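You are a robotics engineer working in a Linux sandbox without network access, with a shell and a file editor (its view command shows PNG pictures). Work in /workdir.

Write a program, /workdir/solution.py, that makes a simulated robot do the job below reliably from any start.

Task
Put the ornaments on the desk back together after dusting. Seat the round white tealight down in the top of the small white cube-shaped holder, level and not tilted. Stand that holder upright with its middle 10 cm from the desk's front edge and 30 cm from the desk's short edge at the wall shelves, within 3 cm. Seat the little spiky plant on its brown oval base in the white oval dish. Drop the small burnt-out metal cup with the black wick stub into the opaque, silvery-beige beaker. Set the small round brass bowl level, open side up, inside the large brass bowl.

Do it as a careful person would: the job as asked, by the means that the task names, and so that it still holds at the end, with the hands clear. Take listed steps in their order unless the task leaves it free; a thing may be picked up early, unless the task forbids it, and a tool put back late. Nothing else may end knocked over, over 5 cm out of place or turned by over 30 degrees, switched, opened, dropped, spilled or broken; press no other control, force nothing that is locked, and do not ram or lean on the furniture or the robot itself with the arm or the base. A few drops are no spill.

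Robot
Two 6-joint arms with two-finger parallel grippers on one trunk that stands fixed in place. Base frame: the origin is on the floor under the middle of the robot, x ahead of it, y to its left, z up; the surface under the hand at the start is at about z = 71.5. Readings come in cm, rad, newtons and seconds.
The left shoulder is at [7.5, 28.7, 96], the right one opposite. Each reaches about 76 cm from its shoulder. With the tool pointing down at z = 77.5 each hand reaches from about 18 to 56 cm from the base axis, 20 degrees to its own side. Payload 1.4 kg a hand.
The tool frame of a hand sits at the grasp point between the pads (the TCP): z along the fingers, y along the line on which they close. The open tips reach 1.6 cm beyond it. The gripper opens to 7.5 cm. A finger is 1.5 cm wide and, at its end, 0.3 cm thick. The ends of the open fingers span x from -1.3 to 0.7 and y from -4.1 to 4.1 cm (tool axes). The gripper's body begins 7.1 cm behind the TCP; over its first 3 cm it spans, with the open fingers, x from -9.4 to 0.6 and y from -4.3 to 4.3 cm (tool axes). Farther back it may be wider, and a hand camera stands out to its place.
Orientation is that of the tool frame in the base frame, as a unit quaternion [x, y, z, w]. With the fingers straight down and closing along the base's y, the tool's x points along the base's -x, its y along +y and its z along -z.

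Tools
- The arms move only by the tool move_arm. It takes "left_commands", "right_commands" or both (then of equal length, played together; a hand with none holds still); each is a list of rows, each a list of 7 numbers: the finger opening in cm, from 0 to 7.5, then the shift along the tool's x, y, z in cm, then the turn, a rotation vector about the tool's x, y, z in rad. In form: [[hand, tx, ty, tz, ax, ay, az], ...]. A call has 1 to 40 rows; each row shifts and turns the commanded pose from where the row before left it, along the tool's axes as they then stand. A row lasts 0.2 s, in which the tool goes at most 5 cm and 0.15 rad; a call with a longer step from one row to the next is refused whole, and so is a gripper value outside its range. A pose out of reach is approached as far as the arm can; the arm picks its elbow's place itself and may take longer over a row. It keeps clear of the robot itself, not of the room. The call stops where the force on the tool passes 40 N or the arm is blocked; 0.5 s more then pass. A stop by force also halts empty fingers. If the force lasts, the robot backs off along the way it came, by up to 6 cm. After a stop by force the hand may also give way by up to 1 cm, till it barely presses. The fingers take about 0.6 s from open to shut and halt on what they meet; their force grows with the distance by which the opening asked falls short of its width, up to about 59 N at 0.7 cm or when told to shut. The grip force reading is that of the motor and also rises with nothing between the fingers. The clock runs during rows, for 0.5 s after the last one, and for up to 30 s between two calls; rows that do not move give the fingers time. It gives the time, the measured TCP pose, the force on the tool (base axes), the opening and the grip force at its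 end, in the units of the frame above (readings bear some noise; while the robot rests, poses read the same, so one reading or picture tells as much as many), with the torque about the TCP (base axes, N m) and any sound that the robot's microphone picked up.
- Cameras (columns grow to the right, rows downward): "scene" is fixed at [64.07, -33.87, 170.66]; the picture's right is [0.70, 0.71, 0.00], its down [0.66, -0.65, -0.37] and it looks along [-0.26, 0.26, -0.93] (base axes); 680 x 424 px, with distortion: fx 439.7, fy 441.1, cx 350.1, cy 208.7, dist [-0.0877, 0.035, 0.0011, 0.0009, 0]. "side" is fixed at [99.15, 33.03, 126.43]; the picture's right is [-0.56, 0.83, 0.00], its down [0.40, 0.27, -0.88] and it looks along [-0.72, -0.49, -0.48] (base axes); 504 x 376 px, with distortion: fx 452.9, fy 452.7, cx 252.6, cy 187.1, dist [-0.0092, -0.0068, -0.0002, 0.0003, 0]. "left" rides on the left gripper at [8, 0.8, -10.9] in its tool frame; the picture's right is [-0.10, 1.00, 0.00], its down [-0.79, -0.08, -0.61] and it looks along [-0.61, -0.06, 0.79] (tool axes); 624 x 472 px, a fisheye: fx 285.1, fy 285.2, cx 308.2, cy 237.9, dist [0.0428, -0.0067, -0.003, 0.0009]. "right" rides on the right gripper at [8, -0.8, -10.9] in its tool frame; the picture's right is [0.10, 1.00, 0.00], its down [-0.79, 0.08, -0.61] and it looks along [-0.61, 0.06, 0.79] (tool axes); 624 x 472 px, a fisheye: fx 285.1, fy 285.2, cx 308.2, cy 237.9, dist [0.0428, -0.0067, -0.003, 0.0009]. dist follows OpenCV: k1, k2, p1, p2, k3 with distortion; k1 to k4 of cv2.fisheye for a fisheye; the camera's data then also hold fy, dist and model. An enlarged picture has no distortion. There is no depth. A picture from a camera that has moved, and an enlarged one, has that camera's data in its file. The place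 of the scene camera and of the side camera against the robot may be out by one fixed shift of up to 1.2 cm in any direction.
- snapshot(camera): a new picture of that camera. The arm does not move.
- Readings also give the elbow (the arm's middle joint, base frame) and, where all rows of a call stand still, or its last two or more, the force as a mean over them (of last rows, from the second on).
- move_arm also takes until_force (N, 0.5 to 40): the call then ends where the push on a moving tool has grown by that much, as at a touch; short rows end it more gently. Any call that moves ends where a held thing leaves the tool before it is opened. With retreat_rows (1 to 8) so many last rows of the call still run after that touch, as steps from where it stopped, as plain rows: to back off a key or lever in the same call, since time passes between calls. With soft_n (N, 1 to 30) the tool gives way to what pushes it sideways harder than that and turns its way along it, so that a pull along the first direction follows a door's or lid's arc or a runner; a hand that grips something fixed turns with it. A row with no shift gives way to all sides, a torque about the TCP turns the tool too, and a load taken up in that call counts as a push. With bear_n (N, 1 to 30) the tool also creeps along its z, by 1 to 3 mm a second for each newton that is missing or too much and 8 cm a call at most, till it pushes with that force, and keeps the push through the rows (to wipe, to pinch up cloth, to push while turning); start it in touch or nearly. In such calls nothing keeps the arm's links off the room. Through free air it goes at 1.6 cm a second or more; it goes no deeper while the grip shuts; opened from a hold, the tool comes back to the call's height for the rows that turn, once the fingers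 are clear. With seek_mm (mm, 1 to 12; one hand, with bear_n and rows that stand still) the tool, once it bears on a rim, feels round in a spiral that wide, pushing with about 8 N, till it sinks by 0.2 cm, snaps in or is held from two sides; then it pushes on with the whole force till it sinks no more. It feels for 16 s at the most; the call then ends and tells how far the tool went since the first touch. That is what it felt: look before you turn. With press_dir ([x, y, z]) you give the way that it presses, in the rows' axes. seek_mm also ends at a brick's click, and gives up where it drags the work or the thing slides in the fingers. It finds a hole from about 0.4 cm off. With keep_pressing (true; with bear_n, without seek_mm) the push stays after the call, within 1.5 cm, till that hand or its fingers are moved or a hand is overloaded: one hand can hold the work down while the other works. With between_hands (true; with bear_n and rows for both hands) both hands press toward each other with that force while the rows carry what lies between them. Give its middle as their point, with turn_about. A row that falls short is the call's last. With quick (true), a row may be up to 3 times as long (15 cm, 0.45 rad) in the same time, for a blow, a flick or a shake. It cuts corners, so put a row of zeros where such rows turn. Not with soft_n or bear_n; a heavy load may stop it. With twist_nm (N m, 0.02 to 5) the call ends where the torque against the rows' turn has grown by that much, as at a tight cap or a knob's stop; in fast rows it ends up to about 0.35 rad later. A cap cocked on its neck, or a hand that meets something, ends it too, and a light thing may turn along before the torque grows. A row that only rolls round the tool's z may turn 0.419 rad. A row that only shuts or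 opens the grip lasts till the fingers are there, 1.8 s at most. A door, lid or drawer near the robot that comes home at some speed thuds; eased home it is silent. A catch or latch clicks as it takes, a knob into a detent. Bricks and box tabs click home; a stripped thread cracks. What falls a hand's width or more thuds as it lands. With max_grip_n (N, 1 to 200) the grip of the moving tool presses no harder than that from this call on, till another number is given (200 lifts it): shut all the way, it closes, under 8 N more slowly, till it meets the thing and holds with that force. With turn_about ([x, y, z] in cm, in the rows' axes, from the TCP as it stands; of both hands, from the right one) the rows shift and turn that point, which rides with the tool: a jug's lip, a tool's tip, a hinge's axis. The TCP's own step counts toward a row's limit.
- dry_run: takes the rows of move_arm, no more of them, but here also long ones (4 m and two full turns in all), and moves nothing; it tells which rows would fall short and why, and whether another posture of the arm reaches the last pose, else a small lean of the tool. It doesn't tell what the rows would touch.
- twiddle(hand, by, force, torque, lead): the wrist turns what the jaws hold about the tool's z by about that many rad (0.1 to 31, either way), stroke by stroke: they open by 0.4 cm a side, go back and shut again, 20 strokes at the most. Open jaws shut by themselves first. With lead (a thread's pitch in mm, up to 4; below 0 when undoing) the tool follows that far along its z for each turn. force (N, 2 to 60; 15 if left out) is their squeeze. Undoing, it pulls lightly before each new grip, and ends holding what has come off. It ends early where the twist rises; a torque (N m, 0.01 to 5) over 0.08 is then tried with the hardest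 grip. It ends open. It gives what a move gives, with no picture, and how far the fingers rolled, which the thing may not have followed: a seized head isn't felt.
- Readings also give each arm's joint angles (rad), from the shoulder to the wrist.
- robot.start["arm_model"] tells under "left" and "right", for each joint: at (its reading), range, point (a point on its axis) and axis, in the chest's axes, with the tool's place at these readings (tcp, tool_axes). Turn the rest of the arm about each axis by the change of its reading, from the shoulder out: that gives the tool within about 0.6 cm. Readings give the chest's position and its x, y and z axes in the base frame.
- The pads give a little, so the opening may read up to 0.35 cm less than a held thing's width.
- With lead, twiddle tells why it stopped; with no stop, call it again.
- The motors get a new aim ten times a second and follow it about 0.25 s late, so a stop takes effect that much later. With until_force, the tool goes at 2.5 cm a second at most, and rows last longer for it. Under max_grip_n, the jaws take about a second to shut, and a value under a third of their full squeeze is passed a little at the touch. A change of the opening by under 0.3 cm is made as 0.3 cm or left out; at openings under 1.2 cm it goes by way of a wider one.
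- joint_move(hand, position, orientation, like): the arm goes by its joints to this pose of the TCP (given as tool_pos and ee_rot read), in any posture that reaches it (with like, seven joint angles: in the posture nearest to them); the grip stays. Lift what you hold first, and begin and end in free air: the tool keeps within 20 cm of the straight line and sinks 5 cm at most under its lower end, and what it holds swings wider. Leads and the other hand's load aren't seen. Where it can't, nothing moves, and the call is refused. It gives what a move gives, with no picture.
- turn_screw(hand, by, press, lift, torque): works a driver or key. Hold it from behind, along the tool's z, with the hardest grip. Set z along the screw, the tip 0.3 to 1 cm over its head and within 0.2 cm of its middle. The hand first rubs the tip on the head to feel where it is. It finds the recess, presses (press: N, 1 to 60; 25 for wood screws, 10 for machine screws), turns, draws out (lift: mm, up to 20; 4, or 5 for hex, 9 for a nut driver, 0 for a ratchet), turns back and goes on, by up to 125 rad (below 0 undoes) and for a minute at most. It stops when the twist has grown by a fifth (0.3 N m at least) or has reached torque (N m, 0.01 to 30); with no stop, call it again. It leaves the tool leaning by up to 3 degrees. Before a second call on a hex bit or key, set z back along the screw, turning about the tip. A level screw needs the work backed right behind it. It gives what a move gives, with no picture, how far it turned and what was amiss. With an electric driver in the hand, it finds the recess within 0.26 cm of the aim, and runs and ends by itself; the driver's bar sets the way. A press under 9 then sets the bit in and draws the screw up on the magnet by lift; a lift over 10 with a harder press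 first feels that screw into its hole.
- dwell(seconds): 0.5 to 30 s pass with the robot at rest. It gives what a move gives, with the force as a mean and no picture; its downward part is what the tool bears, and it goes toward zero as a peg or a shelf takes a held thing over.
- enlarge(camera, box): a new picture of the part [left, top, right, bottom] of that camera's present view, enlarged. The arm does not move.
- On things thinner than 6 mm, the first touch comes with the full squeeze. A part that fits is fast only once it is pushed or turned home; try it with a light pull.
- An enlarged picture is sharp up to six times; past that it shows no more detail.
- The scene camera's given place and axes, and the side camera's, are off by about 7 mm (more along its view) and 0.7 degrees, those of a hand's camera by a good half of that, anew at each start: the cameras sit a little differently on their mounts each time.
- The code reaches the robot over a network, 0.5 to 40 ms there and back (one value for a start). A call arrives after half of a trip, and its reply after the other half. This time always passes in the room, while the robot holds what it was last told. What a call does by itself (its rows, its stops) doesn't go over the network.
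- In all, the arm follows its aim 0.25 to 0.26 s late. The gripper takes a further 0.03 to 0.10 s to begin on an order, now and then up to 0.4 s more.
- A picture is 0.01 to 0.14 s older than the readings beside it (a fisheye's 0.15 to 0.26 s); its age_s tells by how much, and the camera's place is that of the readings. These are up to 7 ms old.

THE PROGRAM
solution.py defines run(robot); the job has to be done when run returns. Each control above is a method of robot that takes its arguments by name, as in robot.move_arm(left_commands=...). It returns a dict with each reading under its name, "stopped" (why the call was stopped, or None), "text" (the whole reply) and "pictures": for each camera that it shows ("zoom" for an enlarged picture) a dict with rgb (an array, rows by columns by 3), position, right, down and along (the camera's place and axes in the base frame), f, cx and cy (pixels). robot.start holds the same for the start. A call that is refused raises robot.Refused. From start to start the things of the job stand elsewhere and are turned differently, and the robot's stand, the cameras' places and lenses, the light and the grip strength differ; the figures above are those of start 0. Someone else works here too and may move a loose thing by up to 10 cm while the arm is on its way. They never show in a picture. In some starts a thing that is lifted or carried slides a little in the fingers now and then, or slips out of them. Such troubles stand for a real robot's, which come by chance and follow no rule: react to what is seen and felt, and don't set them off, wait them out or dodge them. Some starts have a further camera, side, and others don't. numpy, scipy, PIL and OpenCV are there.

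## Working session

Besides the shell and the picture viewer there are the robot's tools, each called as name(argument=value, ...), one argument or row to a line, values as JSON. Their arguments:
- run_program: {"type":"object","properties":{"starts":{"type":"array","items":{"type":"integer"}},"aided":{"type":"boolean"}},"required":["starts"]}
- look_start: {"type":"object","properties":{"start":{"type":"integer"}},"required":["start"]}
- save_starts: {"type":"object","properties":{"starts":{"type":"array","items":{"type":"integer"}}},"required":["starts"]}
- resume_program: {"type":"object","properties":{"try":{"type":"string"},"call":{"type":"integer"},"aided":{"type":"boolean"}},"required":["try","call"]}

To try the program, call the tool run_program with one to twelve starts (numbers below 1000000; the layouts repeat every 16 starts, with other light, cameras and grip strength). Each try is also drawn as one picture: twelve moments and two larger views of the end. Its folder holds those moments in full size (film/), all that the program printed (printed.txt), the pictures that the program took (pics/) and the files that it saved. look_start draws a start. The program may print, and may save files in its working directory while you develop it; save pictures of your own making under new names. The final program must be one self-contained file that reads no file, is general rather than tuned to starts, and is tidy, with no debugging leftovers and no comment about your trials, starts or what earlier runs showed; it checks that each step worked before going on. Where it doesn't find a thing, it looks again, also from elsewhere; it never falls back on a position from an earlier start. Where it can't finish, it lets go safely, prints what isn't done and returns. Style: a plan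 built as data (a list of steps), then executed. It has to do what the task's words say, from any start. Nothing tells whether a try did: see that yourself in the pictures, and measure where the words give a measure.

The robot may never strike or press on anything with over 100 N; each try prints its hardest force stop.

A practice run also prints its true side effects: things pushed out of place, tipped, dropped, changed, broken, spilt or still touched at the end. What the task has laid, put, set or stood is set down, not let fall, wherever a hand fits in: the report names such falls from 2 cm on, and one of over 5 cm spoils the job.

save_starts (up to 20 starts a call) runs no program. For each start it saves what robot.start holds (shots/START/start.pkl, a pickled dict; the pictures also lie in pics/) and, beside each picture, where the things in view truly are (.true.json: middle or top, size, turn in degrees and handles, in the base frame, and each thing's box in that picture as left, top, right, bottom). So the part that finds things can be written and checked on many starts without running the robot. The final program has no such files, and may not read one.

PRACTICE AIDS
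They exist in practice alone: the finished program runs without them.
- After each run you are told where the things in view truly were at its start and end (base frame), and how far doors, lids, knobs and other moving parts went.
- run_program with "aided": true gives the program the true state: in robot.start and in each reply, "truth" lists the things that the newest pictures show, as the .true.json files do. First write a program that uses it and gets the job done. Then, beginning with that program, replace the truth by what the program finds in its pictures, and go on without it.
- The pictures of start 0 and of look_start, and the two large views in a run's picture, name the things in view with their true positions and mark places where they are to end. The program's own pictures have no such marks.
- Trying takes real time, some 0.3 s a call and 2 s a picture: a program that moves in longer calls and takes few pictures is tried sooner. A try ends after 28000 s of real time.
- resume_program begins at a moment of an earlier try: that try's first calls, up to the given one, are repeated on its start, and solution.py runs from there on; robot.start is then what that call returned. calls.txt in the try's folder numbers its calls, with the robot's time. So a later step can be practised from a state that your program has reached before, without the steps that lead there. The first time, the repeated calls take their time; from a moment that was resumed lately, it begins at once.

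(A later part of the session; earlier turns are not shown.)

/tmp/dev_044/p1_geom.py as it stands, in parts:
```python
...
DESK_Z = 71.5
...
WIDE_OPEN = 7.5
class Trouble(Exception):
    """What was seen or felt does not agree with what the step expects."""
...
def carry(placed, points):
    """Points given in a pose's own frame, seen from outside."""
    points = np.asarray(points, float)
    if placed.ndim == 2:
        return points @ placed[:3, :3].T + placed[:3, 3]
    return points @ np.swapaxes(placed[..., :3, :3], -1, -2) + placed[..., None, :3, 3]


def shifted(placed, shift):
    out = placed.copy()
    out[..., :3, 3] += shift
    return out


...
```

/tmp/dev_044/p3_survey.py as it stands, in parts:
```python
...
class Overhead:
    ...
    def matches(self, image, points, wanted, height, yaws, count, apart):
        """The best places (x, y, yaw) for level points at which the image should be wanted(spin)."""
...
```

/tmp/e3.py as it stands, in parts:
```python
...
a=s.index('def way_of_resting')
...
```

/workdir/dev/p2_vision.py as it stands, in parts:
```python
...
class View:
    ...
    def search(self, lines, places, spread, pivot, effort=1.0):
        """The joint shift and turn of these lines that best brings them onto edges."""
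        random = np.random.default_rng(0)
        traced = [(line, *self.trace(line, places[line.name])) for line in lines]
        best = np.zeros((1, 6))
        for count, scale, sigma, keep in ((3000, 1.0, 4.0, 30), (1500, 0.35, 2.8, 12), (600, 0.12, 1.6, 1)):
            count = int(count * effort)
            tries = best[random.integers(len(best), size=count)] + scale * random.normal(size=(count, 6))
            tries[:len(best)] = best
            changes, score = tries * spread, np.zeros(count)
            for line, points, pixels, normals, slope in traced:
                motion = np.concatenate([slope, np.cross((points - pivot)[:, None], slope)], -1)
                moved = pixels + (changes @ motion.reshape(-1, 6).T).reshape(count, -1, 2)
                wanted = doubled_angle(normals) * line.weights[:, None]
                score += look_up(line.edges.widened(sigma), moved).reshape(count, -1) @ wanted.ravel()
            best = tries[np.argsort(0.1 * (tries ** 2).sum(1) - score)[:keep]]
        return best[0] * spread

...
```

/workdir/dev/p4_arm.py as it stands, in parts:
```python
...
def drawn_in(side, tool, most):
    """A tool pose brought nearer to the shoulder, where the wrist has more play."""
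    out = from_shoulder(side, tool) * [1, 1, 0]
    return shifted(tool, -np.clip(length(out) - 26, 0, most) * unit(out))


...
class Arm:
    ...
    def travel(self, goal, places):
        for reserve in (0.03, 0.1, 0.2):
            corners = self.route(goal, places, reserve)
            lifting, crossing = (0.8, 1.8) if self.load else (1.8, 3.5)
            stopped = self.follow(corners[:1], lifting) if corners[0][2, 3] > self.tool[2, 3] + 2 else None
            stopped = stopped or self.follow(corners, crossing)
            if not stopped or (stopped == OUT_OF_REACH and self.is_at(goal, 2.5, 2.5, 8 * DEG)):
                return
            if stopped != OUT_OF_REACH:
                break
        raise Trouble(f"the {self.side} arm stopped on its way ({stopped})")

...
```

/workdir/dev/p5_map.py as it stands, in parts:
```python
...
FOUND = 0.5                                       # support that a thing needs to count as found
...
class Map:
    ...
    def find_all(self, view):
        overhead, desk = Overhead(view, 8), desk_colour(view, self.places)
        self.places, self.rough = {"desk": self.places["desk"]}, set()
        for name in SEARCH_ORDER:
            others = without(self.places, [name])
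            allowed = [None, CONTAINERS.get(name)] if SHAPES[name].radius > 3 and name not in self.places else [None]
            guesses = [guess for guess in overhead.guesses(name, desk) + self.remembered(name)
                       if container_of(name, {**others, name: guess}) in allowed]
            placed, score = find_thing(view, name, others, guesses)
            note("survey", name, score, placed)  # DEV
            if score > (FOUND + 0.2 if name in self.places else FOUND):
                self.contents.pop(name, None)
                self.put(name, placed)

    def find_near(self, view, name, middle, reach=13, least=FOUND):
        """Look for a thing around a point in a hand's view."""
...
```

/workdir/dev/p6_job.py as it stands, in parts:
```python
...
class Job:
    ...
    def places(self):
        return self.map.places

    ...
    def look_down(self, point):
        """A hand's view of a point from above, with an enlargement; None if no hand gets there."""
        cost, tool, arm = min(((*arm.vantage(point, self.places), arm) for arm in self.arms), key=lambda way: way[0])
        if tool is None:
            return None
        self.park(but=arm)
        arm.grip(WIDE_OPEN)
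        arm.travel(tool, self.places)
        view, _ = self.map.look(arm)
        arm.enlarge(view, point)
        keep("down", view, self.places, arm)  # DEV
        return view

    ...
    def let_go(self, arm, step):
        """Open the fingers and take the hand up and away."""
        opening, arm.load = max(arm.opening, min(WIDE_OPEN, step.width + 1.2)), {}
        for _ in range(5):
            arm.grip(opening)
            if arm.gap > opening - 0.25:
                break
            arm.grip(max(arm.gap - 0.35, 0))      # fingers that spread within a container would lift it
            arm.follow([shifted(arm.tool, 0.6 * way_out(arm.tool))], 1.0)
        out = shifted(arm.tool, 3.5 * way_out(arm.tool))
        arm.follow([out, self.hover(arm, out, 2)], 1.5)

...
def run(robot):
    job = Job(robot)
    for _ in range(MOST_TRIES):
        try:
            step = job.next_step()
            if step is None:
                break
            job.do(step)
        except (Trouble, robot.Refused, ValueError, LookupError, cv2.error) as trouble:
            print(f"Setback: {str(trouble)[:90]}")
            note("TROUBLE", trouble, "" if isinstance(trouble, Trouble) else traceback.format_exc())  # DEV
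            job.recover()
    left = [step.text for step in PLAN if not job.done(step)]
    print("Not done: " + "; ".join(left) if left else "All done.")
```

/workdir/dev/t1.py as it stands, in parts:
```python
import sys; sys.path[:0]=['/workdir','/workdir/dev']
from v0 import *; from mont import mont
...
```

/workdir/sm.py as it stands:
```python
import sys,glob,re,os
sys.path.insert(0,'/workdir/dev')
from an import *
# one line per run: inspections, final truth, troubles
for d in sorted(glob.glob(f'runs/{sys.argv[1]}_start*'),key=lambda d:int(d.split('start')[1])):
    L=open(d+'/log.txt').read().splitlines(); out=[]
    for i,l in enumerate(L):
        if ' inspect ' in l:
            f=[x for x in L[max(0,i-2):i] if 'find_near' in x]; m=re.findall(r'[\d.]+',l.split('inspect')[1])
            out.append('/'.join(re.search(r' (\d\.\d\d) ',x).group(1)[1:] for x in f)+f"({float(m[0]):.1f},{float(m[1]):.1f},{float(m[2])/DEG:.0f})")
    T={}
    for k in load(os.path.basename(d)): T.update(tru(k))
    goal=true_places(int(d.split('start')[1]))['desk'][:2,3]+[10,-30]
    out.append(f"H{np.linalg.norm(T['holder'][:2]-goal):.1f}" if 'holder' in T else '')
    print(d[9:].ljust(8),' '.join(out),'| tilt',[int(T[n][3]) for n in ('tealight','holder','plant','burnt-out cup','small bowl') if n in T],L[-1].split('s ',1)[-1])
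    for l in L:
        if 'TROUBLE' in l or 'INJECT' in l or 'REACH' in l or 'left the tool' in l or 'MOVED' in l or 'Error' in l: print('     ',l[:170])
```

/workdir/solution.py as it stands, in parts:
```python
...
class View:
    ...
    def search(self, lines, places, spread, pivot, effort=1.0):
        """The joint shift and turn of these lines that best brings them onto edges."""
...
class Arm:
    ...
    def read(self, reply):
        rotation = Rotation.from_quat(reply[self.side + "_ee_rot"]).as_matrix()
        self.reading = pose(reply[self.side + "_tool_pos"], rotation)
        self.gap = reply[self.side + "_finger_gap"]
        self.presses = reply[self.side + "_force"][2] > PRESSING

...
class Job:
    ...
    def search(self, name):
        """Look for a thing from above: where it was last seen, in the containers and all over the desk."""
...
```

View /workdir/runs/046_start144/film.png

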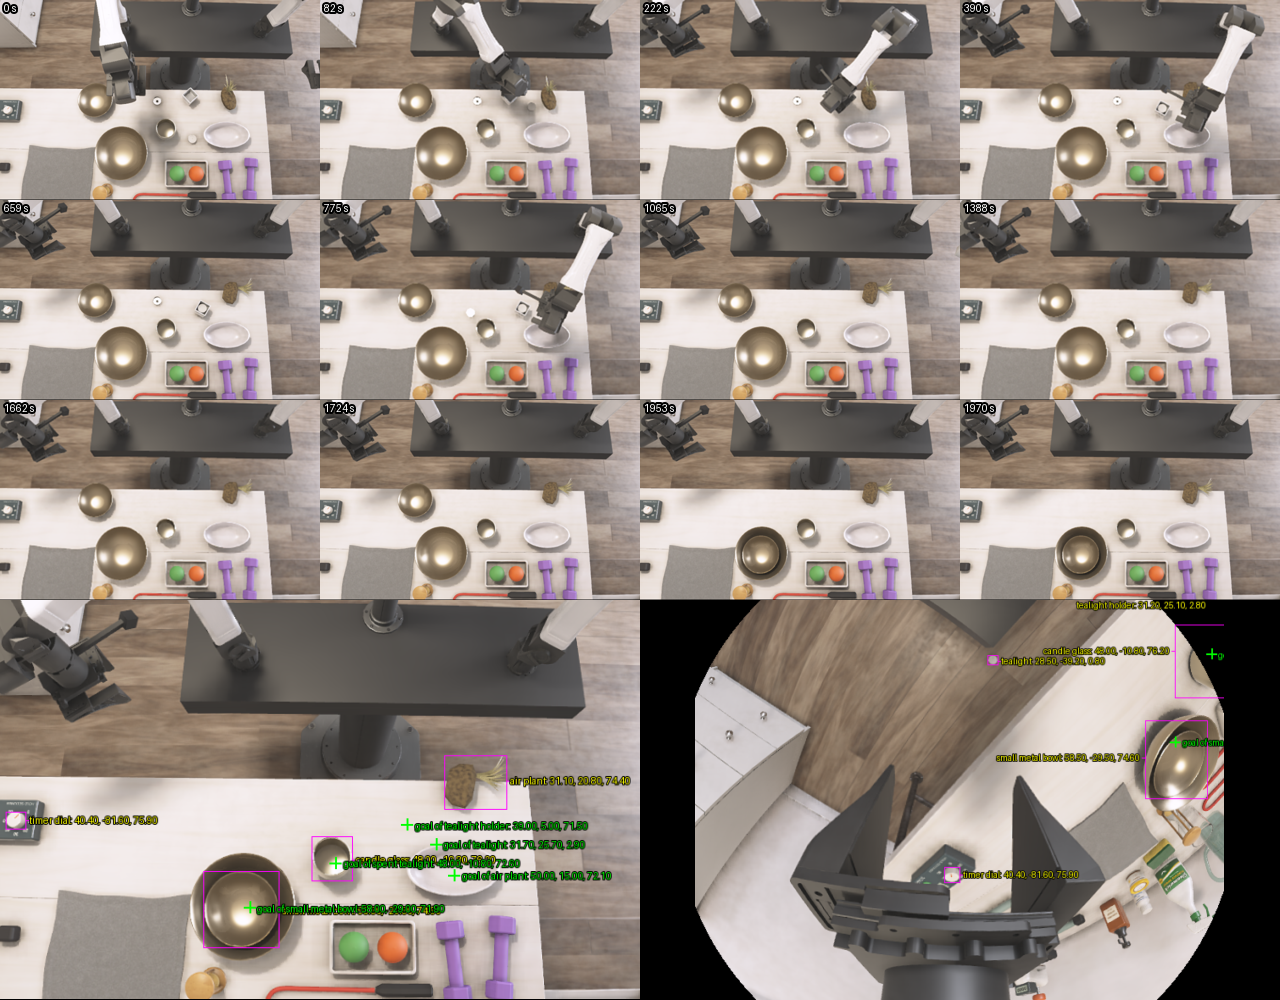

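```bash
cd /workdir && grep -n "survey\|find_near" runs/046_start144/log.txt | awk -F: '$1>726 && $1<856' | grep "burnt\|tealight" | cut -c1-120 | head -20; sed -n 1038,1046p runs/046_start144/log.txt | cut -c1-170; python - <<'EOF'
import sys; sys.path.insert(0,'/workdir/dev'); from ed import sub
sub('p5_map.py', '''            if score > (FOUND + 0.2 if name in self.places else FOUND):
                self.contents.pop(name, None)
''', '''            if score > (FOUND + 0.2 if name in self.places else FOUND):
                if name == "tealight" and name in self.places and "burnt-out cup" not in self.places:
                    name = "burnt-out cup"        # bottom up, it looks like the tealight
                self.contents.pop(name, None)
''')
sub('p6_job.py', '''        opening, arm.load = max(arm.opening, min(WIDE_OPEN, step.width + 1.2)), {}
''', '''        opening, arm.load = arm.opening or min(WIDE_OPEN, max(step.width, arm.gap) + 1.2), {}
''')
EOF
```

```text
738:#472 734s survey burnt-out cup 0.46 [ 40.09 -18.2   71.5 ] yaw 0 tilt 0.0
739:#472 734s survey tealight 0.79 [ 40.09 -18.2   71.5 ] yaw 0 tilt 0.0
745:#476 747s find_near burnt-out cup 0.27 [ 48.57 -12.64  72.31] yaw -0 tilt 6.9
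751:#480 751s find_near burnt-out cup 0.29 [ 48.64 -12.57  72.36] yaw 0 tilt 8.5
757:#484 756s find_near burnt-out cup 0.21 [ 49.47 -11.34  72.32] yaw 0 tilt 0.6
763:#488 760s find_near burnt-out cup 0.26 [ 46.71 -12.52  72.48] yaw -0 tilt 3.0
769:#492 765s find_near burnt-out cup 0.00 None
776:#497 775s find_near burnt-out cup 0.00 None
782:#501 779s find_near burnt-out cup 0.00 None
789:#506 793s find_near burnt-out cup 0.00 None
795:#510 797s find_near burnt-out cup 0.00 None
802:#515 810s find_near burnt-out cup 0.32 [61.66  4.85 71.5 ] yaw 0 tilt 0.0
809:#520 820s find_near burnt-out cup 0.00 None
816:#525 830s find_near burnt-out cup 0.00 None
823:#530 839s find_near burnt-out cup 0.00 None
829:#534 847s find_near burnt-out cup 0.00 None
836:#539 859s find_near burnt-out cup 0.00 None
842:#543 864s find_near burnt-out cup 0.00 None
854:#553 873s survey burnt-out cup 0.00 None
855:#553 873s survey tealight 0.79 [ 40.09 -18.2   71.5 ] yaw 0 tilt 0.0
   m681 l n=4 g=0.0 d=[-0.01  0.02 -0.2 ] pos=[38.33, 4.4, 78.68] F=[-3.4, 2.9, 0.1] gap=5.16 gf=13.4   
   m682 l n=4 g=0.0 d=[-0.01  0.02 -0.2 ] pos=[38.34, 4.43, 78.68] F=[-3.3, 2.4, 0.0] gap=5.16 gf=13.7   
   m683 l n=4 g=0.0 d=[-0.01  0.02 -0.2 ] pos=[38.24, 4.49, 78.73] F=[-2.8, 2.3, -1.1] gap=5.16 gf=13.6   
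#683 1057s TROUBLE the fingers close to 5.2 cm, which is not the tealight 
   m684 l n=1 g=5.0 d=[0. 0. 0.] pos=[38.24, 4.49, 78.73] F=[-1.2, 2.7, -1.4] gap=5.16 gf=13.5   
   m685 l n=11 g=5.0 d=[-0.37  0.44 -8.47] pos=[38.04, 4.29, 86.25] F=[0.0, 0.2, -2.8] gap=5.16 gf=13.5   
   m686 l n=23 g=5.0 d=[  8.81  46.43 -10.03] pos=[17.83, 52.35, 98.85] F=[-1.4, -2.5, -4.0] gap=5.16 gf=13.1   
#693 1065s survey large bowl 0.93 [ 58.03 -29.29  71.5 ] yaw -0 tilt 0.0
#693 1065s survey small bowl 0.91 [ 35.65 -42.58  71.5 ] yaw 0 tilt 0.0
```

```bash
cd /workdir && cat build.py && python build.py final && awk 'length>120{print FILENAME": "FNR": "length}' solution.py; python -m pyflakes solution.py 2>&1 | head; python - <<'EOF'
import ast,re
src=open('/workdir/solution.py').read(); t=ast.parse(src)
names=[n.name for n in ast.walk(t) if isinstance(n,(ast.FunctionDef,ast.ClassDef))]+[x.id for n in t.body if isinstance(n,ast.Assign) for g in n.targets for x in ast.walk(g) if isinstance(x,ast.Name)]
print([n for n in set(names) if len(re.findall(r'\b'+n+r'\b',src))<2])
print([l for l in src.split('\n') if re.search(r'\bnote\(|\bkeep\(|DEV|truth',l)])
for f in ast.walk(t):
    if isinstance(f,ast.FunctionDef):
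        used={x.id for x in ast.walk(f) if isinstance(x,ast.Name) and isinstance(x.ctx,ast.Load)}
        st={x.id for x in ast.walk(f) if isinstance(x,ast.Name) and isinstance(x.ctx,ast.Store)}|{a.arg for a in f.args.args}
        u=[x for x in st-used if x not in('_','self')]
        if u: print(f.name,u)
EOF
```

```text
import glob,sys
src="\n\n".join(open(f).read().rstrip("\n")+"\n" for f in sorted(glob.glob('/workdir/dev/p[0-9]_*.py')))
if sys.argv[1:]==['final']:
    src="".join(l for l in src.splitlines(True) if "# DEV" not in l).rstrip("\n")+"\n"
else: src+=open('/workdir/dev/harness.py').read()
compile(src,'solution.py','exec'); open('/workdir/solution.py','w').write(src); print(len(src.splitlines()),'lines')
1829 lines
solution.py: 647: 121
solution.py: 1063: 122
solution.py: 1091: 123
solution.py: 1639: 121
python3.13: No module named pyflakes
[]
[]
outline ['eye']
look_down ['cost']
```

```bash
cd /workdir && for n in 647 1063 1091 1639; do sed -n "$((n-1)),$((n+1))p" solution.py; echo; done; grep -n "^# -----" -B3 solution.py | grep -v "^--" | head -50 | cut -c1-80
```

```text
        weights = np.repeat([1.0, -0.8], len(inside))[:, None]
        return self.matches(image.astype(np.float32)[..., None], np.r_[inside, around], lambda spin: weights, z, *search)


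            up, over = (shifted(end, UP * max(0, lowest + lift - end[2, 3])) for end in (start, goal))
            corners = [shifted(up, away), *(drawn_in(self.side, end, inward) for end in (up, over) if inward), over, goal]
            legs = [between(self.side, a, b, 2.0) for a, b in zip([start] + corners, corners)]

        """The cost of the best tool pose from which the camera looks down on a point, and that pose."""
        *shift, yaw, tilt = np.random.default_rng(0).uniform([-24, -22, 16, -110, -15], [14, 22, 30, 110, 25], (6000, 5)).T
        tools = pose(np.transpose(shift) + [*point[:2], DESK_Z],

        last = self.map.last_seen[name][:3, 3] if name in self.map.last_seen else BOTH_REACH
        points = [np.r_[last[:2], DESK_Z], *carry(self.places["desk"], list(product((8, 26), range(-8, -90, -20), [0])))]
        points += [seated_in(other, placed)[:3, 3] for other, placed in self.places.items() if fits_in(name, other)]

29-    """A thing has moved or the hand is off its aim, so the move has to be pl
30-
31-
32:# ---------------------------------------------------------------- geometry
112-    return (angle + np.pi) % (2 * np.pi) - np.pi
113-
114-
115:# ---------------------------------------------------------------- the thing
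307-    return np.vstack([finger_points(gap, -1), finger_points(gap, 1), BODY_PO
308-
309-
310:# ---------------------------------------------------------------- pictures
583-    return np.array([level, level, height, tilt, tilt, yaw])
584-
585-
586:# ---------------------------------------------------------------- finding t
826-    return found, best
827-
828-
829:# ---------------------------------------------------------------- reach and
928-    return gaps.min(-1)
929-
930-
931:# ---------------------------------------------------------------- an arm
1136-        view.add(self.without_hand(self.photograph([column - half, row - ha
1137-
1138-
1139:# ---------------------------------------------------------------- the map
1361-        return view, moved
1362-
1363-
1364:# ---------------------------------------------------------------- the plan
1475-    return abs(arm.gap - step.width) < 0.8 and arm.gap > 0.12
1476-
1477-
1478:# ---------------------------------------------------------------- doing it
```

```bash
cd /workdir && python - <<'EOF'
import sys; sys.path.insert(0,'/workdir/dev'); from ed import sub
sub('p3_survey.py', '''        weights = np.repeat([1.0, -0.8], len(inside))[:, None]
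        return self.matches(image.astype(np.float32)[..., None], np.r_[inside, around], lambda spin: weights, z, *search)
''', '''        points, weights = np.r_[inside, around], np.repeat([1.0, -0.8], len(inside))[:, None]
        return self.matches(image.astype(np.float32)[..., None], points, lambda spin: weights, z, *search)
''')
sub('p4_arm.py', '''            corners = [shifted(up, away), *(drawn_in(self.side, end, inward) for end in (up, over) if inward), over, goal]
''', '''            nearer = [drawn_in(self.side, end, inward) for end in (up, over) if inward]
            corners = [shifted(up, away), *nearer, over, goal]
''')
sub('p4_arm.py', '''        *shift, yaw, tilt = np.random.default_rng(0).uniform([-24, -22, 16, -110, -15], [14, 22, 30, 110, 25], (6000, 5)).T
''', '''        random = np.random.default_rng(0)
        *shift, yaw, tilt = random.uniform([-24, -22, 16, -110, -15], [14, 22, 30, 110, 25], (6000, 5)).T
''')
sub('p6_job.py', '''        points = [np.r_[last[:2], DESK_Z], *carry(self.places["desk"], list(product((8, 26), range(-8, -90, -20), [0])))]
''', '''        grid = list(product((8, 26), range(-8, -90, -20), [0]))
        points = [np.r_[last[:2], DESK_Z], *carry(self.places["desk"], grid)]
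''')
sub('p6_job.py', '''        cost, tool, arm = min(''', '''        _, tool, arm = min(''')
sub('p6_job.py', '''            print(f"Setback: {str(trouble)[:90]}")
''', '''            print(f"Setback: {trouble}")
''')
sub('p4_arm.py', '''        raise Trouble(f"the {self.side} arm stopped on its way ({stopped})")''', '''        raise Trouble(f"the {self.side} arm did not get there: {stopped}")''')
EOF
python build.py
```

```text
1898 lines
```

run_program(
  starts=[151,152,153,154,155,156,157,158,159,160,161,162],
  aided=true,
)

```text
start 151: the program ran to its end; ended at 370 s after 224 calls; force stops 0; side effects: none; picture: runs/047_start151/film.png
truly, at the start (base frame, cm): tealight middle [53.8, 6.3, 72.3], turned 7.0 degrees; tealight holder top [31.7, 10.6, 75.3], turned -52.0 degrees; tealight holder middle [31.7, 10.6, 74.5], turned -52.0 degrees; desk top [71.5, -35.0, 71.5], turned -90.0 degrees; air plant middle [35.5, 34.0, 77.2], turned -152.0 degrees; white dish top [50.0, 20.0, 72.1], turned -90.0 degrees; spent tealight middle [31.9, -10.0, 72.3], turned -108.0 degrees; candle glass middle [48.0, -3.3, 76.2], turned -128.0 degrees; small metal bowl middle [36.4, -30.9, 74.2], turned -162.0 degrees; metal bowl top [58.0, -24.0, 71.9], turned -90.0 degrees; oval dish middle [50.0, 20.0, 74.3], turned -90.0 degrees; large metal bowl middle [58.0, -24.0, 75.2], turned -90.0 degrees; massage ball middle [66.0, 7.0, 75.2], turned -90.0 degrees
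truly, at the end (base frame, cm): tealight middle [39.1, 10.0, 76.1], turned -115.0 degrees; tealight holder top [38.9, 10.0, 75.3], turned -120.0 degrees; tealight holder middle [38.9, 10.0, 74.5], turned -120.0 degrees; desk top [71.5, -35.0, 71.5], turned -90.0 degrees; air plant middle [50.1, 19.7, 77.8], turned -91.0 degrees; white dish top [50.0, 20.0, 72.1], turned -90.0 degrees; spent tealight middle [47.9, -3.5, 73.1], turned -109.0 degrees; candle glass middle [48.0, -3.3, 76.2], turned -128.0 degrees; small metal bowl middle [58.5, -23.4, 74.6], turned 159.0 degrees; metal bowl top [58.0, -24.0, 71.9], turned -90.0 degrees; timer dial middle [40.4, -76.6, 75.9], turned to 0.0 degrees (shut 0.0, open 270.0); stretch timer middle [40.0, -80.0, 73.3], turned -90.0 degrees
truly, parts that move: timer dial turns from 0 (shut) to 270 (open) degrees: 0 at the start, 0 to 0 on the way, 0 at the end
All done.

start 152: the program ran to its end; ended at 396 s after 223 calls; force stops 0; side effects: none; picture: runs/047_start152/film.png
truly, at the start (base frame, cm): tealight middle [56.2, 16.5, 72.3], turned -69.0 degrees; tealight holder top [43.9, 3.5, 75.3], turned -22.0 degrees; tealight holder middle [43.9, 3.5, 74.5], turned -22.0 degrees; desk top [76.5, -30.0, 71.5], turned -90.0 degrees; air plant middle [38.9, 29.3, 77.2], turned -1.0 degrees; white dish top [51.7, 31.5, 72.1], turned -95.0 degrees; spent tealight middle [38.3, -7.7, 72.3], turned -14.0 degrees; candle glass middle [55.4, -0.3, 76.2], turned 33.0 degrees; small metal bowl middle [40.1, -24.3, 74.2], turned -87.0 degrees; metal bowl top [61.4, -19.2, 71.9], turned -174.0 degrees; large metal bowl middle [61.4, -19.2, 75.2], turned -174.0 degrees; oval dish middle [51.7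, 31.5, 74.3], turned -95.0 degrees
truly, at the end (base frame, cm): tealight middle [43.7, 14.8, 76.1], turned -95.0 degrees; tealight holder top [43.7, 14.7, 75.3], turned -47.0 degrees; tealight holder middle [43.7, 14.7, 74.5], turned -47.0 degrees; desk top [76.5, -30.0, 71.5], turned -90.0 degrees; air plant middle [51.7, 32.0, 77.8], turned 90.0 degrees; spent tealight middle [55.3, -0.2, 73.1], turned 9.0 degrees; candle glass middle [55.4, -0.3, 76.2], turned 33.0 degrees; small metal bowl middle [62.2, -19.7, 74.6], turned -32.0 degrees; metal bowl top [61.4, -19.2, 71.9], turned -174.0 degrees; timer dial middle [45.4, -71.6, 75.9], turned to 0.0 degrees (shut 0.0, open 270.0); stretch timer middle [45.0, -75.0, 73.3], turned -90.0 degrees; start key middle [43.7, -79.5, 75.1], slid to -0.0 (shut 0.0, open 0.2)
truly, parts that move: timer dial turns from 0 (shut) to 270 (open) degrees: 0 at the start, 0 to 0 on the way, 0 at the end; start key slides from 0 (shut) to 2 (open) mm: -0 at the start, -0 to -0 on the way, -0 at the end
All done.

start 153: the program ran to its end; ended at 406 s after 243 calls; force stops 0; side effects: none; picture: runs/047_start153/film.png
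truly, at the start (base frame, cm): tealight middle [36.0, 4.9, 72.3], turned 128.0 degrees; tealight holder top [34.5, -6.8, 75.3], turned 98.0 degrees; tealight holder middle [34.5, -6.8, 74.5], turned 98.0 degrees; desk top [71.5, -40.0, 71.5], turned -90.0 degrees; air plant middle [36.0, 14.5, 77.2], turned 36.0 degrees; white dish top [51.3, 21.8, 72.1], turned -90.0 degrees; spent tealight middle [31.0, -15.6, 72.3], turned -149.0 degrees; candle glass middle [52.7, -7.9, 76.2], turned 129.0 degrees; small metal bowl middle [36.2, -30.2, 74.2], turned -161.0 degrees; metal bowl top [58.0, -29.0, 71.9], turned -90.0 degrees; large metal bowl middle [58.0, -29.0, 75.2], turned -90.0 degrees; oval dish middle [51.3, 21.8, 74.3], turned -90.0 degrees
truly, at the end (base frame, cm): tealight middle [38.7, 4.9, 76.1], turned 54.0 degrees; tealight holder top [38.8, 4.8, 75.3], turned -45.0 degrees; tealight holder middle [38.8, 4.8, 74.5], turned -45.0 degrees; desk top [71.5, -40.0, 71.5], turned -90.0 degrees; air plant middle [51.3, 21.4, 77.8], turned -91.0 degrees; white dish top [51.3, 21.8, 72.1], turned -90.0 degrees; spent tealight middle [52.9, -7.8, 73.1], turned -99.0 degrees; candle glass middle [52.7, -7.9, 76.2], turned 129.0 degrees; small metal bowl middle [59.0, -29.4, 74.6], turned -115.0 degrees; metal bowl top [58.0, -29.0, 71.9], turned -90.0 degrees; timer dial middle [40.4, -81.6, 75.9], turned to 0.0 degrees (shut 0.0, open 270.0)
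truly, parts that move: timer dial turns from 0 (shut) to 270 (open) degrees: 0 at the start, 0 to 0 on the way, 0 at the end
All done.

start 154: the program ran to its end; ended at 421 s after 253 calls; force stops 0; side effects: none; picture: runs/047_start154/film.png
truly, at the start (base frame, cm): tealight middle [36.7, 9.3, 72.3], turned 54.0 degrees; tealight holder top [31.5, -11.9, 75.3], turned -174.0 degrees; tealight holder middle [31.5, -11.9, 74.5], turned -174.0 degrees; desk top [71.5, -35.0, 71.5], turned -90.0 degrees; air plant middle [32.9, 29.2, 77.2], turned -110.0 degrees; white dish top [50.1, 28.4, 72.1], turned -107.0 degrees; spent tealight middle [39.2, -14.0, 72.3], turned -150.0 degrees; candle glass middle [48.3, -1.7, 76.2], turned 94.0 degrees; small metal bowl middle [36.0, -34.4, 74.2], turned 86.0 degrees; metal bowl top [58.0, -24.0, 71.9], turned -90.0 degrees; oval dish middle [50.1, 28.4, 74.3], turned -107.0 degrees; large metal bowl middle [58.0, -24.0, 75.2], turned -90.0 degrees; massage ball middle [66.0, 7.0, 75.2], turned -90.0 degrees; massage ball middle [66.0, -1.0, 75.2], turned -90.0 degrees
truly, at the end (base frame, cm): tealight middle [39.6, 9.7, 76.1], turned 24.0 degrees; tealight holder top [39.4, 9.6, 75.3], turned 150.0 degrees; tealight holder middle [39.4, 9.6, 74.5], turned 150.0 degrees; desk top [71.5, -35.0, 71.5], turned -90.0 degrees; air plant middle [50.3, 28.9, 77.8], turned -97.0 degrees; white dish top [50.1, 28.4, 72.1], turned -107.0 degrees; spent tealight middle [48.0, -1.6, 73.1], turned -95.0 degrees; candle glass middle [48.3, -1.7, 76.2], turned 94.0 degrees; small metal bowl middle [58.5, -23.9, 74.6], turned 143.0 degrees; metal bowl top [58.0, -24.0, 71.9], turned -90.0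 degrees; timer dial middle [40.4, -76.6, 75.9], turned to 0.0 degrees (shut 0.0, open 270.0); stretch timer middle [40.0, -80.0, 73.3], turned -90.0 degrees
truly, parts that move: timer dial turns from 0 (shut) to 270 (open) degrees: 0 at the start, 0 to 0 on the way, 0 at the end; start key slides from 0 (shut) to 2 (open) mm: -0 at the start, -0 to -0 on the way, -0 at the end
Setback: the right arm did not get there: stopped in row 12 (right hand): the held thing left the tool; the commanded pose is now the measured one
All done.

start 155: the program ran to its end; ended at 386 s after 227 calls; force stops 0; side effects: none; picture: runs/047_start155/film.png
truly, at the start (base frame, cm): tealight middle [37.7, 6.6, 72.3], turned 36.0 degrees; tealight holder top [39.4, -0.9, 75.3], turned 63.0 degrees; tealight holder middle [39.4, -0.9, 74.5], turned 63.0 degrees; desk top [76.5, -35.0, 71.5], turned -90.0 degrees; air plant middle [38.0, 30.1, 77.2], turned -115.0 degrees; white dish top [55.0, 20.0, 72.1], turned -90.0 degrees; spent tealight middle [36.1, -9.3, 72.3], turned 79.0 degrees; candle glass middle [50.1, -4.0, 76.2], turned 91.0 degrees; small metal bowl middle [42.5, -24.0, 74.2], turned -90.0 degrees; metal bowl top [63.0, -24.0, 71.9], turned -90.0 degrees; oval dish middle [55.0, 20.0, 74.3], turned -90.0 degrees
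truly, at the end (base frame, cm): tealight middle [44.3, 9.8, 76.1], turned 21.0 degrees; tealight holder top [44.1, 9.7, 75.3], turned 60.0 degrees; tealight holder middle [44.1, 9.7, 74.5], turned 60.0 degrees; desk top [76.5, -35.0, 71.5], turned -90.0 degrees; air plant middle [55.1, 19.5, 77.8], turned -84.0 degrees; white dish top [55.0, 20.0, 72.1], turned -90.0 degrees; spent tealight middle [50.4, -3.8, 73.1], turned 65.0 degrees; candle glass middle [50.1, -4.0, 76.2], turned 91.0 degrees; small metal bowl middle [64.1, -24.2, 74.6], turned -86.0 degrees; metal bowl top [63.0, -24.0, 71.9], turned -90.0 degrees; timer dial middle [45.5, -76.5, 75.9], turned to 0.0 degrees (shut 0.0, open 270.0)
truly, parts that move: timer dial turns from 0 (shut) to 270 (open) degrees: 0 at the start, 0 to 0 on the way, 0 at the end
All done.

start 156: the program ran to its end; ended at 398 s after 232 calls; force stops 0; side effects: none; picture: runs/047_start156/film.png
truly, at the start (base frame, cm): tealight middle [36.4, 7.8, 72.3], turned -77.0 degrees; tealight holder top [39.5, -7.9, 75.3], turned 143.0 degrees; tealight holder middle [39.5, -7.9, 74.5], turned 143.0 degrees; desk top [71.5, -40.0, 71.5], turned -90.0 degrees; air plant middle [34.8, 19.1, 77.2], turned -78.0 degrees; white dish top [51.3, 23.1, 72.1], turned 97.0 degrees; spent tealight middle [30.9, -15.6, 72.3], turned 164.0 degrees; candle glass middle [52.5, -2.9, 76.2], turned 87.0 degrees; small metal bowl middle [37.5, -29.0, 74.2], turned -90.0 degrees; metal bowl top [58.0, -29.0, 71.9], turned -90.0 degrees; oval dish middle [51.3, 23.1, 74.3], turned 97.0 degrees; large metal bowl middle [58.0, -29.0, 75.2], turned -90.0 degrees; massage ball middle [66.0, 2.0, 75.2], turned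 -90.0 degrees
truly, at the end (base frame, cm): tealight middle [39.0, 4.7, 76.1], turned -54.0 degrees; tealight holder top [39.1, 4.9, 75.3], turned -165.0 degrees; tealight holder middle [39.1, 4.9, 74.5], turned -165.0 degrees; desk top [71.5, -40.0, 71.5], turned -90.0 degrees; air plant middle [50.9, 22.6, 77.8], turned -85.0 degrees; spent tealight middle [52.3, -3.0, 73.1], turned -121.0 degrees; candle glass middle [52.5, -2.9, 76.2], turned 87.0 degrees; small metal bowl middle [58.7, -29.5, 74.6], turned -57.0 degrees; metal bowl top [58.0, -29.0, 71.9], turned -90.0 degrees; timer dial middle [40.4, -81.6, 75.9], turned to 0.0 degrees (shut 0.0, open 270.0)
truly, parts that move: timer dial turns from 0 (shut) to 270 (open) degrees: 0 at the start, 0 to 0 on the way, 0 at the end
All done.

start 157: the program ran to its end; ended at 405 s after 260 calls; force stops 0; side effects: none; picture: runs/047_start157/film.png
truly, at the start (base frame, cm): tealight middle [43.8, -4.3, 72.3], turned 103.0 degrees; tealight holder top [37.3, 6.5, 75.3], turned 90.0 degrees; tealight holder middle [37.3, 6.5, 74.5], turned 90.0 degrees; desk top [76.5, -35.0, 71.5], turned -90.0 degrees; air plant middle [42.0, 27.2, 77.2], turned -141.0 degrees; white dish top [55.0, 20.0, 72.1], turned -90.0 degrees; spent tealight middle [36.6, -3.3, 72.3], turned -5.0 degrees; candle glass middle [56.1, 1.0, 76.2], turned -76.0 degrees; small metal bowl middle [42.5, -24.0, 74.2], turned -90.0 degrees; metal bowl top [63.0, -24.0, 71.9], turned -90.0 degrees; oval dish middle [55.0, 20.0, 74.3], turned -90.0 degrees; large metal bowl middle [63.0, -24.0, 75.2], turned -90.0 degrees
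truly, at the end (base frame, cm): tealight middle [44.0, 9.9, 76.1], turned 64.0 degrees; tealight holder top [44.1, 9.8, 75.3], turned 61.0 degrees; tealight holder middle [44.1, 9.8, 74.5], turned 61.0 degrees; desk top [76.5, -35.0, 71.5], turned -90.0 degrees; air plant middle [55.5, 19.3, 77.8], turned -90.0 degrees; spent tealight middle [56.2, 1.2, 73.1], turned 13.0 degrees; candle glass middle [56.1, 1.0, 76.2], turned -76.0 degrees; small metal bowl middle [63.8, -24.1, 74.6], turned -43.0 degrees; metal bowl top [63.0, -24.0, 71.9], turned -90.0 degrees; timer dial middle [45.4, -76.6, 75.9], turned to 0.0 degrees (shut 0.0, open 270.0)
truly, parts that move: timer dial turns from 0 (shut) to 270 (open) degrees: 0 at the start, 0 to 0 on the way, 0 at the end
All done.

start 158: the program ran to its end; ended at 443 s after 265 calls; force stops 0; side effects: none; picture: runs/047_start158/film.png
truly, at the start (base frame, cm): tealight middle [31.0, 6.5, 72.3], turned 2.0 degrees; tealight holder top [29.9, -2.8, 75.3], turned 62.0 degrees; tealight holder middle [29.9, -2.8, 74.5], turned 62.0 degrees; desk top [66.5, -35.0, 71.5], turned -90.0 degrees; air plant middle [32.3, 32.0, 77.2], turned 135.0 degrees; white dish top [45.0, 20.0, 72.1], turned -90.0 degrees; spent tealight middle [28.4, -11.5, 72.3], turned 2.0 degrees; candle glass middle [39.7, -5.2, 76.2], turned 92.0 degrees; small metal bowl middle [29.6, -33.0, 74.2], turned -89.0 degrees; metal bowl top [53.0, -24.0, 71.9], turned -90.0 degrees; oval dish middle [45.0, 20.0, 74.3], turned -90.0 degrees; large metal bowl middle [53.0, -24.0, 75.2], turned -90.0 degrees; massage ball middle [61.0, 7.0, 75.2], turned -90.0 degrees; massage ball middle [61.0, -1.0, 75.2], turned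 -90.0 degrees; ball tray middle [61.0, 3.0, 73.0], turned -90.0 degrees; dumbbell middle [64.0, 20.0, 74.1], turned 5.0 degrees
truly, at the end (base frame, cm): tealight middle [34.5, 9.6, 76.1], turned 24.0 degrees; tealight holder top [34.3, 9.7, 75.3], turned 60.0 degrees; tealight holder middle [34.3, 9.7, 74.5], turned 60.0 degrees; desk top [66.5, -35.0, 71.5], turned -90.0 degrees; air plant middle [45.0, 20.3, 77.8], turned 88.0 degrees; spent tealight middle [39.6, -5.1, 73.1], turned 2.0 degrees; candle glass middle [39.7, -5.2, 76.2], turned 92.0 degrees; small metal bowl middle [53.5, -23.5, 74.6], turned -133.0 degrees; metal bowl top [53.0, -24.0, 71.9], turned -90.0 degrees; timer dial middle [35.4, -76.6, 75.9], turned to 0.0 degrees (shut 0.0, open 270.0); stretch timer middle [35.0, -80.0, 73.3], turned -90.0 degrees; start key middle [33.7, -84.5, 75.1], slid to -0.0 (shut 0.0, open 0.2)
truly, parts that move: timer dial turns from 0 (shut) to 270 (open) degrees: 0 at the start, 0 to 0 on the way, 0 at the end; start key slides from 0 (shut) to 2 (open) mm: -0 at the start, -0 to -0 on the way, -0 at the end
All done.

start 159: the program ran to its end; ended at 383 s after 243 calls; force stops 0; side effects: none; picture: runs/047_start159/film.png
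truly, at the start (base frame, cm): tealight middle [43.0, 12.4, 72.3], turned -98.0 degrees; tealight holder top [41.8, 1.8, 75.3], turned 22.0 degrees; tealight holder middle [41.8, 1.8, 74.5], turned 22.0 degrees; desk top [76.5, -35.0, 71.5], turned -90.0 degrees; air plant middle [38.9, 28.7, 77.2], turned 53.0 degrees; white dish top [55.9, 14.2, 72.1], turned 93.0 degrees; spent tealight middle [45.4, -7.4, 72.3], turned 14.0 degrees; candle glass middle [54.7, -4.7, 76.2], turned 109.0 degrees; small metal bowl middle [41.8, -22.0, 74.2], turned -75.0 degrees; metal bowl top [63.0, -24.0, 71.9], turned -90.0 degrees; oval dish middle [55.9, 14.2, 74.3], turned 93.0 degrees
truly, at the end (base frame, cm): tealight middle [44.4, 9.5, 76.1], turned -125.0 degrees; tealight holder top [44.4, 9.4, 75.3], turned 16.0 degrees; tealight holder middle [44.4, 9.4, 74.5], turned 16.0 degrees; desk top [76.5, -35.0, 71.5], turned -90.0 degrees; air plant middle [56.5, 13.9, 77.8], turned -75.0 degrees; spent tealight middle [54.6, -4.8, 73.1], turned 20.0 degrees; candle glass middle [54.7, -4.7, 76.2], turned 109.0 degrees; small metal bowl middle [64.0, -24.1, 74.6], turned -27.0 degrees; metal bowl top [63.0, -24.0, 71.9], turned -90.0 degrees; timer dial middle [45.4, -76.6, 75.9], turned to 0.0 degrees (shut 0.0, open 270.0)
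truly, parts that move: timer dial turns from 0 (shut) to 270 (open) degrees: 0 at the start, 0 to 0 on the way, 0 at the end
All done.

start 160: the program ran to its end; ended at 391 s after 241 calls; force stops 0; side effects: none; picture: runs/047_start160/film.png
truly, at the start (base frame, cm): tealight middle [51.4, 0.8, 72.3], turned 65.0 degrees; tealight holder top [33.1, -0.3, 75.3], turned -137.0 degrees; tealight holder middle [33.1, -0.3, 74.5], turned -137.0 degrees; desk top [71.5, -40.0, 71.5], turned -90.0 degrees; air plant middle [33.7, 16.9, 77.2], turned -164.0 degrees; white dish top [50.0, 15.0, 72.1], turned -90.0 degrees; spent tealight middle [34.6, -14.8, 72.3], turned 110.0 degrees; candle glass middle [48.0, -10.8, 76.2], turned 127.0 degrees; small metal bowl middle [35.4, -41.9, 74.2], turned -177.0 degrees; metal bowl top [58.0, -29.0, 71.9], turned -90.0 degrees; oval dish middle [50.0, 15.0, 74.3], turned -90.0 degrees; large metal bowl middle [58.0, -29.0, 75.2], turned -90.0 degrees
truly, at the end (base frame, cm): tealight middle [39.4, 5.0, 76.1], turned 114.0 degrees; tealight holder top [39.3, 4.8, 75.3], turned -165.0 degrees; tealight holder middle [39.3, 4.8, 74.5], turned -165.0 degrees; desk top [71.5, -40.0, 71.5], turned -90.0 degrees; air plant middle [50.3, 15.1, 77.8], turned -89.0 degrees; spent tealight middle [48.1, -10.8, 73.1], turned 155.0 degrees; candle glass middle [48.0, -10.8, 76.2], turned 127.0 degrees; small metal bowl middle [58.4, -28.9, 74.6], turned 150.0 degrees; metal bowl top [58.0, -29.0, 71.9], turned -89.0 degrees; timer dial middle [40.4, -81.6, 75.9], turned to 0.0 degrees (shut 0.0, open 270.0)
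truly, parts that move: timer dial turns from 0 (shut) to 270 (open) degrees: 0 at the start, 0 to 0 on the way, 0 at the end
All done.

start 161: the program ran to its end; ended at 405 s after 239 calls; force stops 0; side effects: none; picture: runs/047_start161/film.png
truly, at the start (base frame, cm): tealight middle [59.3, -3.3, 72.3], turned -123.0 degrees; tealight holder top [37.7, -1.6, 75.3], turned 68.0 degrees; tealight holder middle [37.7, -1.6, 74.5], turned 68.0 degrees; desk top [76.5, -40.0, 71.5], turned -90.0 degrees; air plant middle [39.0, 22.5, 77.2], turned -160.0 degrees; white dish top [54.8, 21.9, 72.1], turned 71.0 degrees; spent tealight middle [42.6, -11.4, 72.3], turned 75.0 degrees; candle glass middle [55.7, -12.1, 76.2], turned 172.0 degrees; small metal bowl middle [39.7, -27.5, 74.2], turned -180.0 degrees; metal bowl top [63.0, -29.0, 71.9], turned -90.0 degrees; oval dish middle [54.8, 21.9, 74.3], turned 71.0 degrees; large metal bowl middle [63.0, -29.0, 75.2], turned -90.0 degrees
truly, at the end (base frame, cm): tealight middle [44.4, 4.5, 76.1], turned -160.0 degrees; tealight holder top [44.5, 4.4, 75.3], turned 61.0 degrees; tealight holder middle [44.5, 4.4, 74.5], turned 61.0 degrees; desk top [76.5, -40.0, 71.5], turned -90.0 degrees; air plant middle [55.1, 21.8, 77.8], turned 74.0 degrees; spent tealight middle [55.9, -12.3, 73.1], turned 83.0 degrees; candle glass middle [55.7, -12.1, 76.2], turned 172.0 degrees; small metal bowl middle [63.5, -29.1, 74.6], turned -131.0 degrees; metal bowl top [63.0, -29.0, 71.9], turned -90.0 degrees
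All done.

start 162: the program ran to its end; ended at 403 s after 259 calls; force stops 0; side effects: none; picture: runs/047_start162/film.png
truly, at the start (base frame, cm): tealight middle [42.0, -10.5, 72.3], turned 64.0 degrees; tealight holder top [39.6, -3.7, 75.3], turned 178.0 degrees; tealight holder middle [39.6, -3.7, 74.5], turned 178.0 degrees; air plant middle [33.4, 30.6, 77.2], turned 90.0 degrees; white dish top [51.3, 12.9, 72.1], turned 92.0 degrees; spent tealight middle [35.6, -12.5, 72.3], turned -100.0 degrees; candle glass middle [54.1, -3.8, 76.2], turned 7.0 degrees; small metal bowl middle [36.5, -33.0, 74.2], turned 6.0 degrees; metal bowl top [58.0, -24.0, 71.9], turned -90.0 degrees; oval dish middle [51.3, 12.9, 74.3], turned 92.0 degrees; large metal bowl middle [58.0, -24.0, 75.2], turned -90.0 degrees; massage ball middle [66.0, 7.0, 75.2], turned -90.0 degrees
truly, at the end (base frame, cm): tealight middle [39.3, 9.5, 76.1], turned 78.0 degrees; tealight holder top [39.4, 9.4, 75.3], turned 180.0 degrees; tealight holder middle [39.4, 9.4, 74.5], turned 180.0 degrees; desk top [71.5, -35.0, 71.5], turned -90.0 degrees; air plant middle [51.8, 12.4, 77.8], turned -89.0 degrees; spent tealight middle [53.9, -4.0, 73.1], turned -113.0 degrees; candle glass middle [54.1, -3.8, 76.2], turned 7.0 degrees; small metal bowl middle [58.4, -23.8, 74.6], turned -32.0 degrees; metal bowl top [58.0, -24.0, 71.9], turned -90.0 degrees; timer dial middle [40.4, -76.6, 75.9], turned to 0.0 degrees (shut 0.0, open 270.0); stretch timer middle [40.0, -80.0, 73.3], turned -90.0 degrees
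truly, parts that move: timer dial turns from 0 (shut) to 270 (open) degrees: 0 at the start, 0 to 0 on the way, 0 at the end; start key slides from 0 (shut) to 2 (open) mm: -0 at the start, -0 to -0 on the way, -0 at the end
All done.
```

```bash
cd /workdir && python sm.py 047 | cut -c1-200 | sed 's/real .*//'; grep -n "TROUBLE" -B2 -A22 runs/047_start154/log.txt | grep -v "survey\|locate\|drift" | cut -c1-170
```

```text
start151 .91(0.1,0.3,1) .60/.94(0.4,0.0,0) .76(0.1,0.3,3) .98(0.2,0.2,1) .99(1.0,0.0,3) H0.1 | tilt [0, 0, 0, 0, 0] 
start152 .97(0.2,0.2,2) .71/.98(0.4,0.0,0) .71(0.1,0.1,2) .94(0.1,0.2,2) .96(0.9,0.2,2) H0.4 | tilt [0, 0, 0, 0, 0] 
start153 .99(0.1,0.1,4) .63/.93(0.2,0.0,0) .86(0.1,0.3,4) .96(0.3,0.1,1) .98(0.8,0.1,1) H0.3 | tilt [0, 0, 0, 0, 0] 
start154 .99(0.2,0.2,2) .69/.97(0.3,0.0,0) .66(0.6,0.3,3) .99(0.1,0.1,1) .99(0.5,0.1,1) H0.6 | tilt [0, 0, 0, 0, 0] 
         m195 r n=15 g=0.0 d=[-1.04  3.13 -8.37] pos=[35.97, -42.04, 87.4] F=[0.2, -0.5, -3.2] gap=0.0 gf=41.2 stopped in row 12 (right hand): the held thing left the tool; the
      #195 333s TROUBLE the right arm did not get there: stopped in row 12 (right hand): the held thing left the tool; the commanded pose is now the measured one 
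start155 .94(0.3,0.1,2) .64/.99(0.1,0.0,0) .73(0.1,0.1,2) .94(0.5,0.1,1) .97(0.9,0.0,1) H0.3 | tilt [0, 0, 0, 0, 0] 
start156 .95(0.1,0.2,3) .84/.98(0.3,0.0,0) .47(0.3,0.5,2) .95(0.1,0.2,1) .99(0.9,0.0,4) H0.1 | tilt [0, 0, 0, 0, 0] 
start157 .00(0.1,0.2,2) .69/.94(0.2,0.0,0) .75(0.5,0.3,2) .95(0.2,0.1,1) .98(0.7,0.1,2) H0.2 | tilt [0, 0, 0, 0, 0] 
start158 .93(0.0,0.1,5) .73/.89(0.3,0.0,0) .76(0.3,0.6,3) .99(0.0,0.1,0) .99(0.7,0.1,2) H0.4 | tilt [0, 0, 0, 0, 0] 
      #20 45s MOVED the tealight was moved
start159 .99(0.0,0.3,1) .79/.94(0.3,0.0,0) .69(0.4,0.2,2) .95(0.1,0.1,0) .99(0.6,0.1,1) H0.7 | tilt [0, 0, 0, 0, 0] 
start160 .94(0.2,0.2,1) .79/.95(0.3,0.0,0) .67(0.5,0.2,1) .92(0.0,0.1,1) .98(0.6,0.0,3) H0.4 | tilt [0, 0, 0, 0, 0] 
start161 .98(0.3,0.3,1) .72/.82(0.4,0.0,0) .79(0.3,0.0,1) .98(0.4,0.3,1) .98(0.4,0.0,0) H0.8 | tilt [0, 0, 0, 0, 0] 
      #106 183s MOVED the plant was moved
start162 .99(0.0,0.3,1) .67/.96(0.3,0.0,0) .74(0.5,0.3,2) .94(0.1,0.2,1) .98(0.6,0.0,2) H0.7 | tilt [0, 0, 0, 0, 0] 
316-   m195 r n=15 g=0.0 d=[-1.04  3.13 -8.37] pos=[35.97, -42.04, 87.4] F=[0.2, -0.5, -3.2] gap=0.0 gf=41.2 stopped in row 12 (right hand): the held thing left the tool;
317:#195 333s TROUBLE the right arm did not get there: stopped in row 12 (right hand): the held thing left the tool; the commanded pose is now the measured one 
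318-   m196 r n=3 g=0.0 d=[0. 0. 0.] pos=[35.96, -42.13, 87.33] F=[0.3, 0.5, -0.4] gap=0.0 gf=41.1   
319-   m197 r n=1 g=1.6 d=[0. 0. 0.] pos=[35.97, -42.11, 87.33] F=[-1.1, -0.3, -0.8] gap=1.6 gf=0.2   
320-   m198 r n=9 g=1.6 d=[-0.61  0.7  -5.34] pos=[36.03, -43.04, 92.08] F=[0.0, 0.0, -2.4] gap=1.6 gf=0.0   
321-   m199 r n=20 g=1.6 d=[ 11.32 -13.22 -10.09] pos=[18.0, -51.96, 99.03] F=[0.3, 0.8, -1.9] gap=1.6 gf=0.0   
327-#206 342s resting [[0.21 0.01] [0.30 0.01] [0.09 0.00] [0.32 0.03]]
331-#206 342s grip right [4.33 6.11 5.4 ] yaw 145 tilt 158.5 7.45
332-#206 342s grip right [4.33 6.11 5.4 ] yaw 145 tilt 158.5 7.45
333-   m207 r n=1 g=7.5 d=[0. 0. 0.] pos=[17.93, -52.02, 99.07] F=[1.1, -0.2, 0.1] gap=7.47 gf=0.0   
334-   m208 r n=16 g=7.5 d=[-2.42 30.04  8.06] pos=[41.74, -35.46, 87.33] F=[-5.1, -0.6, -0.7] gap=7.47 gf=0.0   
337-   m210 r n=7 g=7.5 d=[0.24 1.1  2.79] pos=[42.13, -35.6, 84.62] F=[0.1, 0.0, 0.7] gap=7.47 gf=0.1   
```

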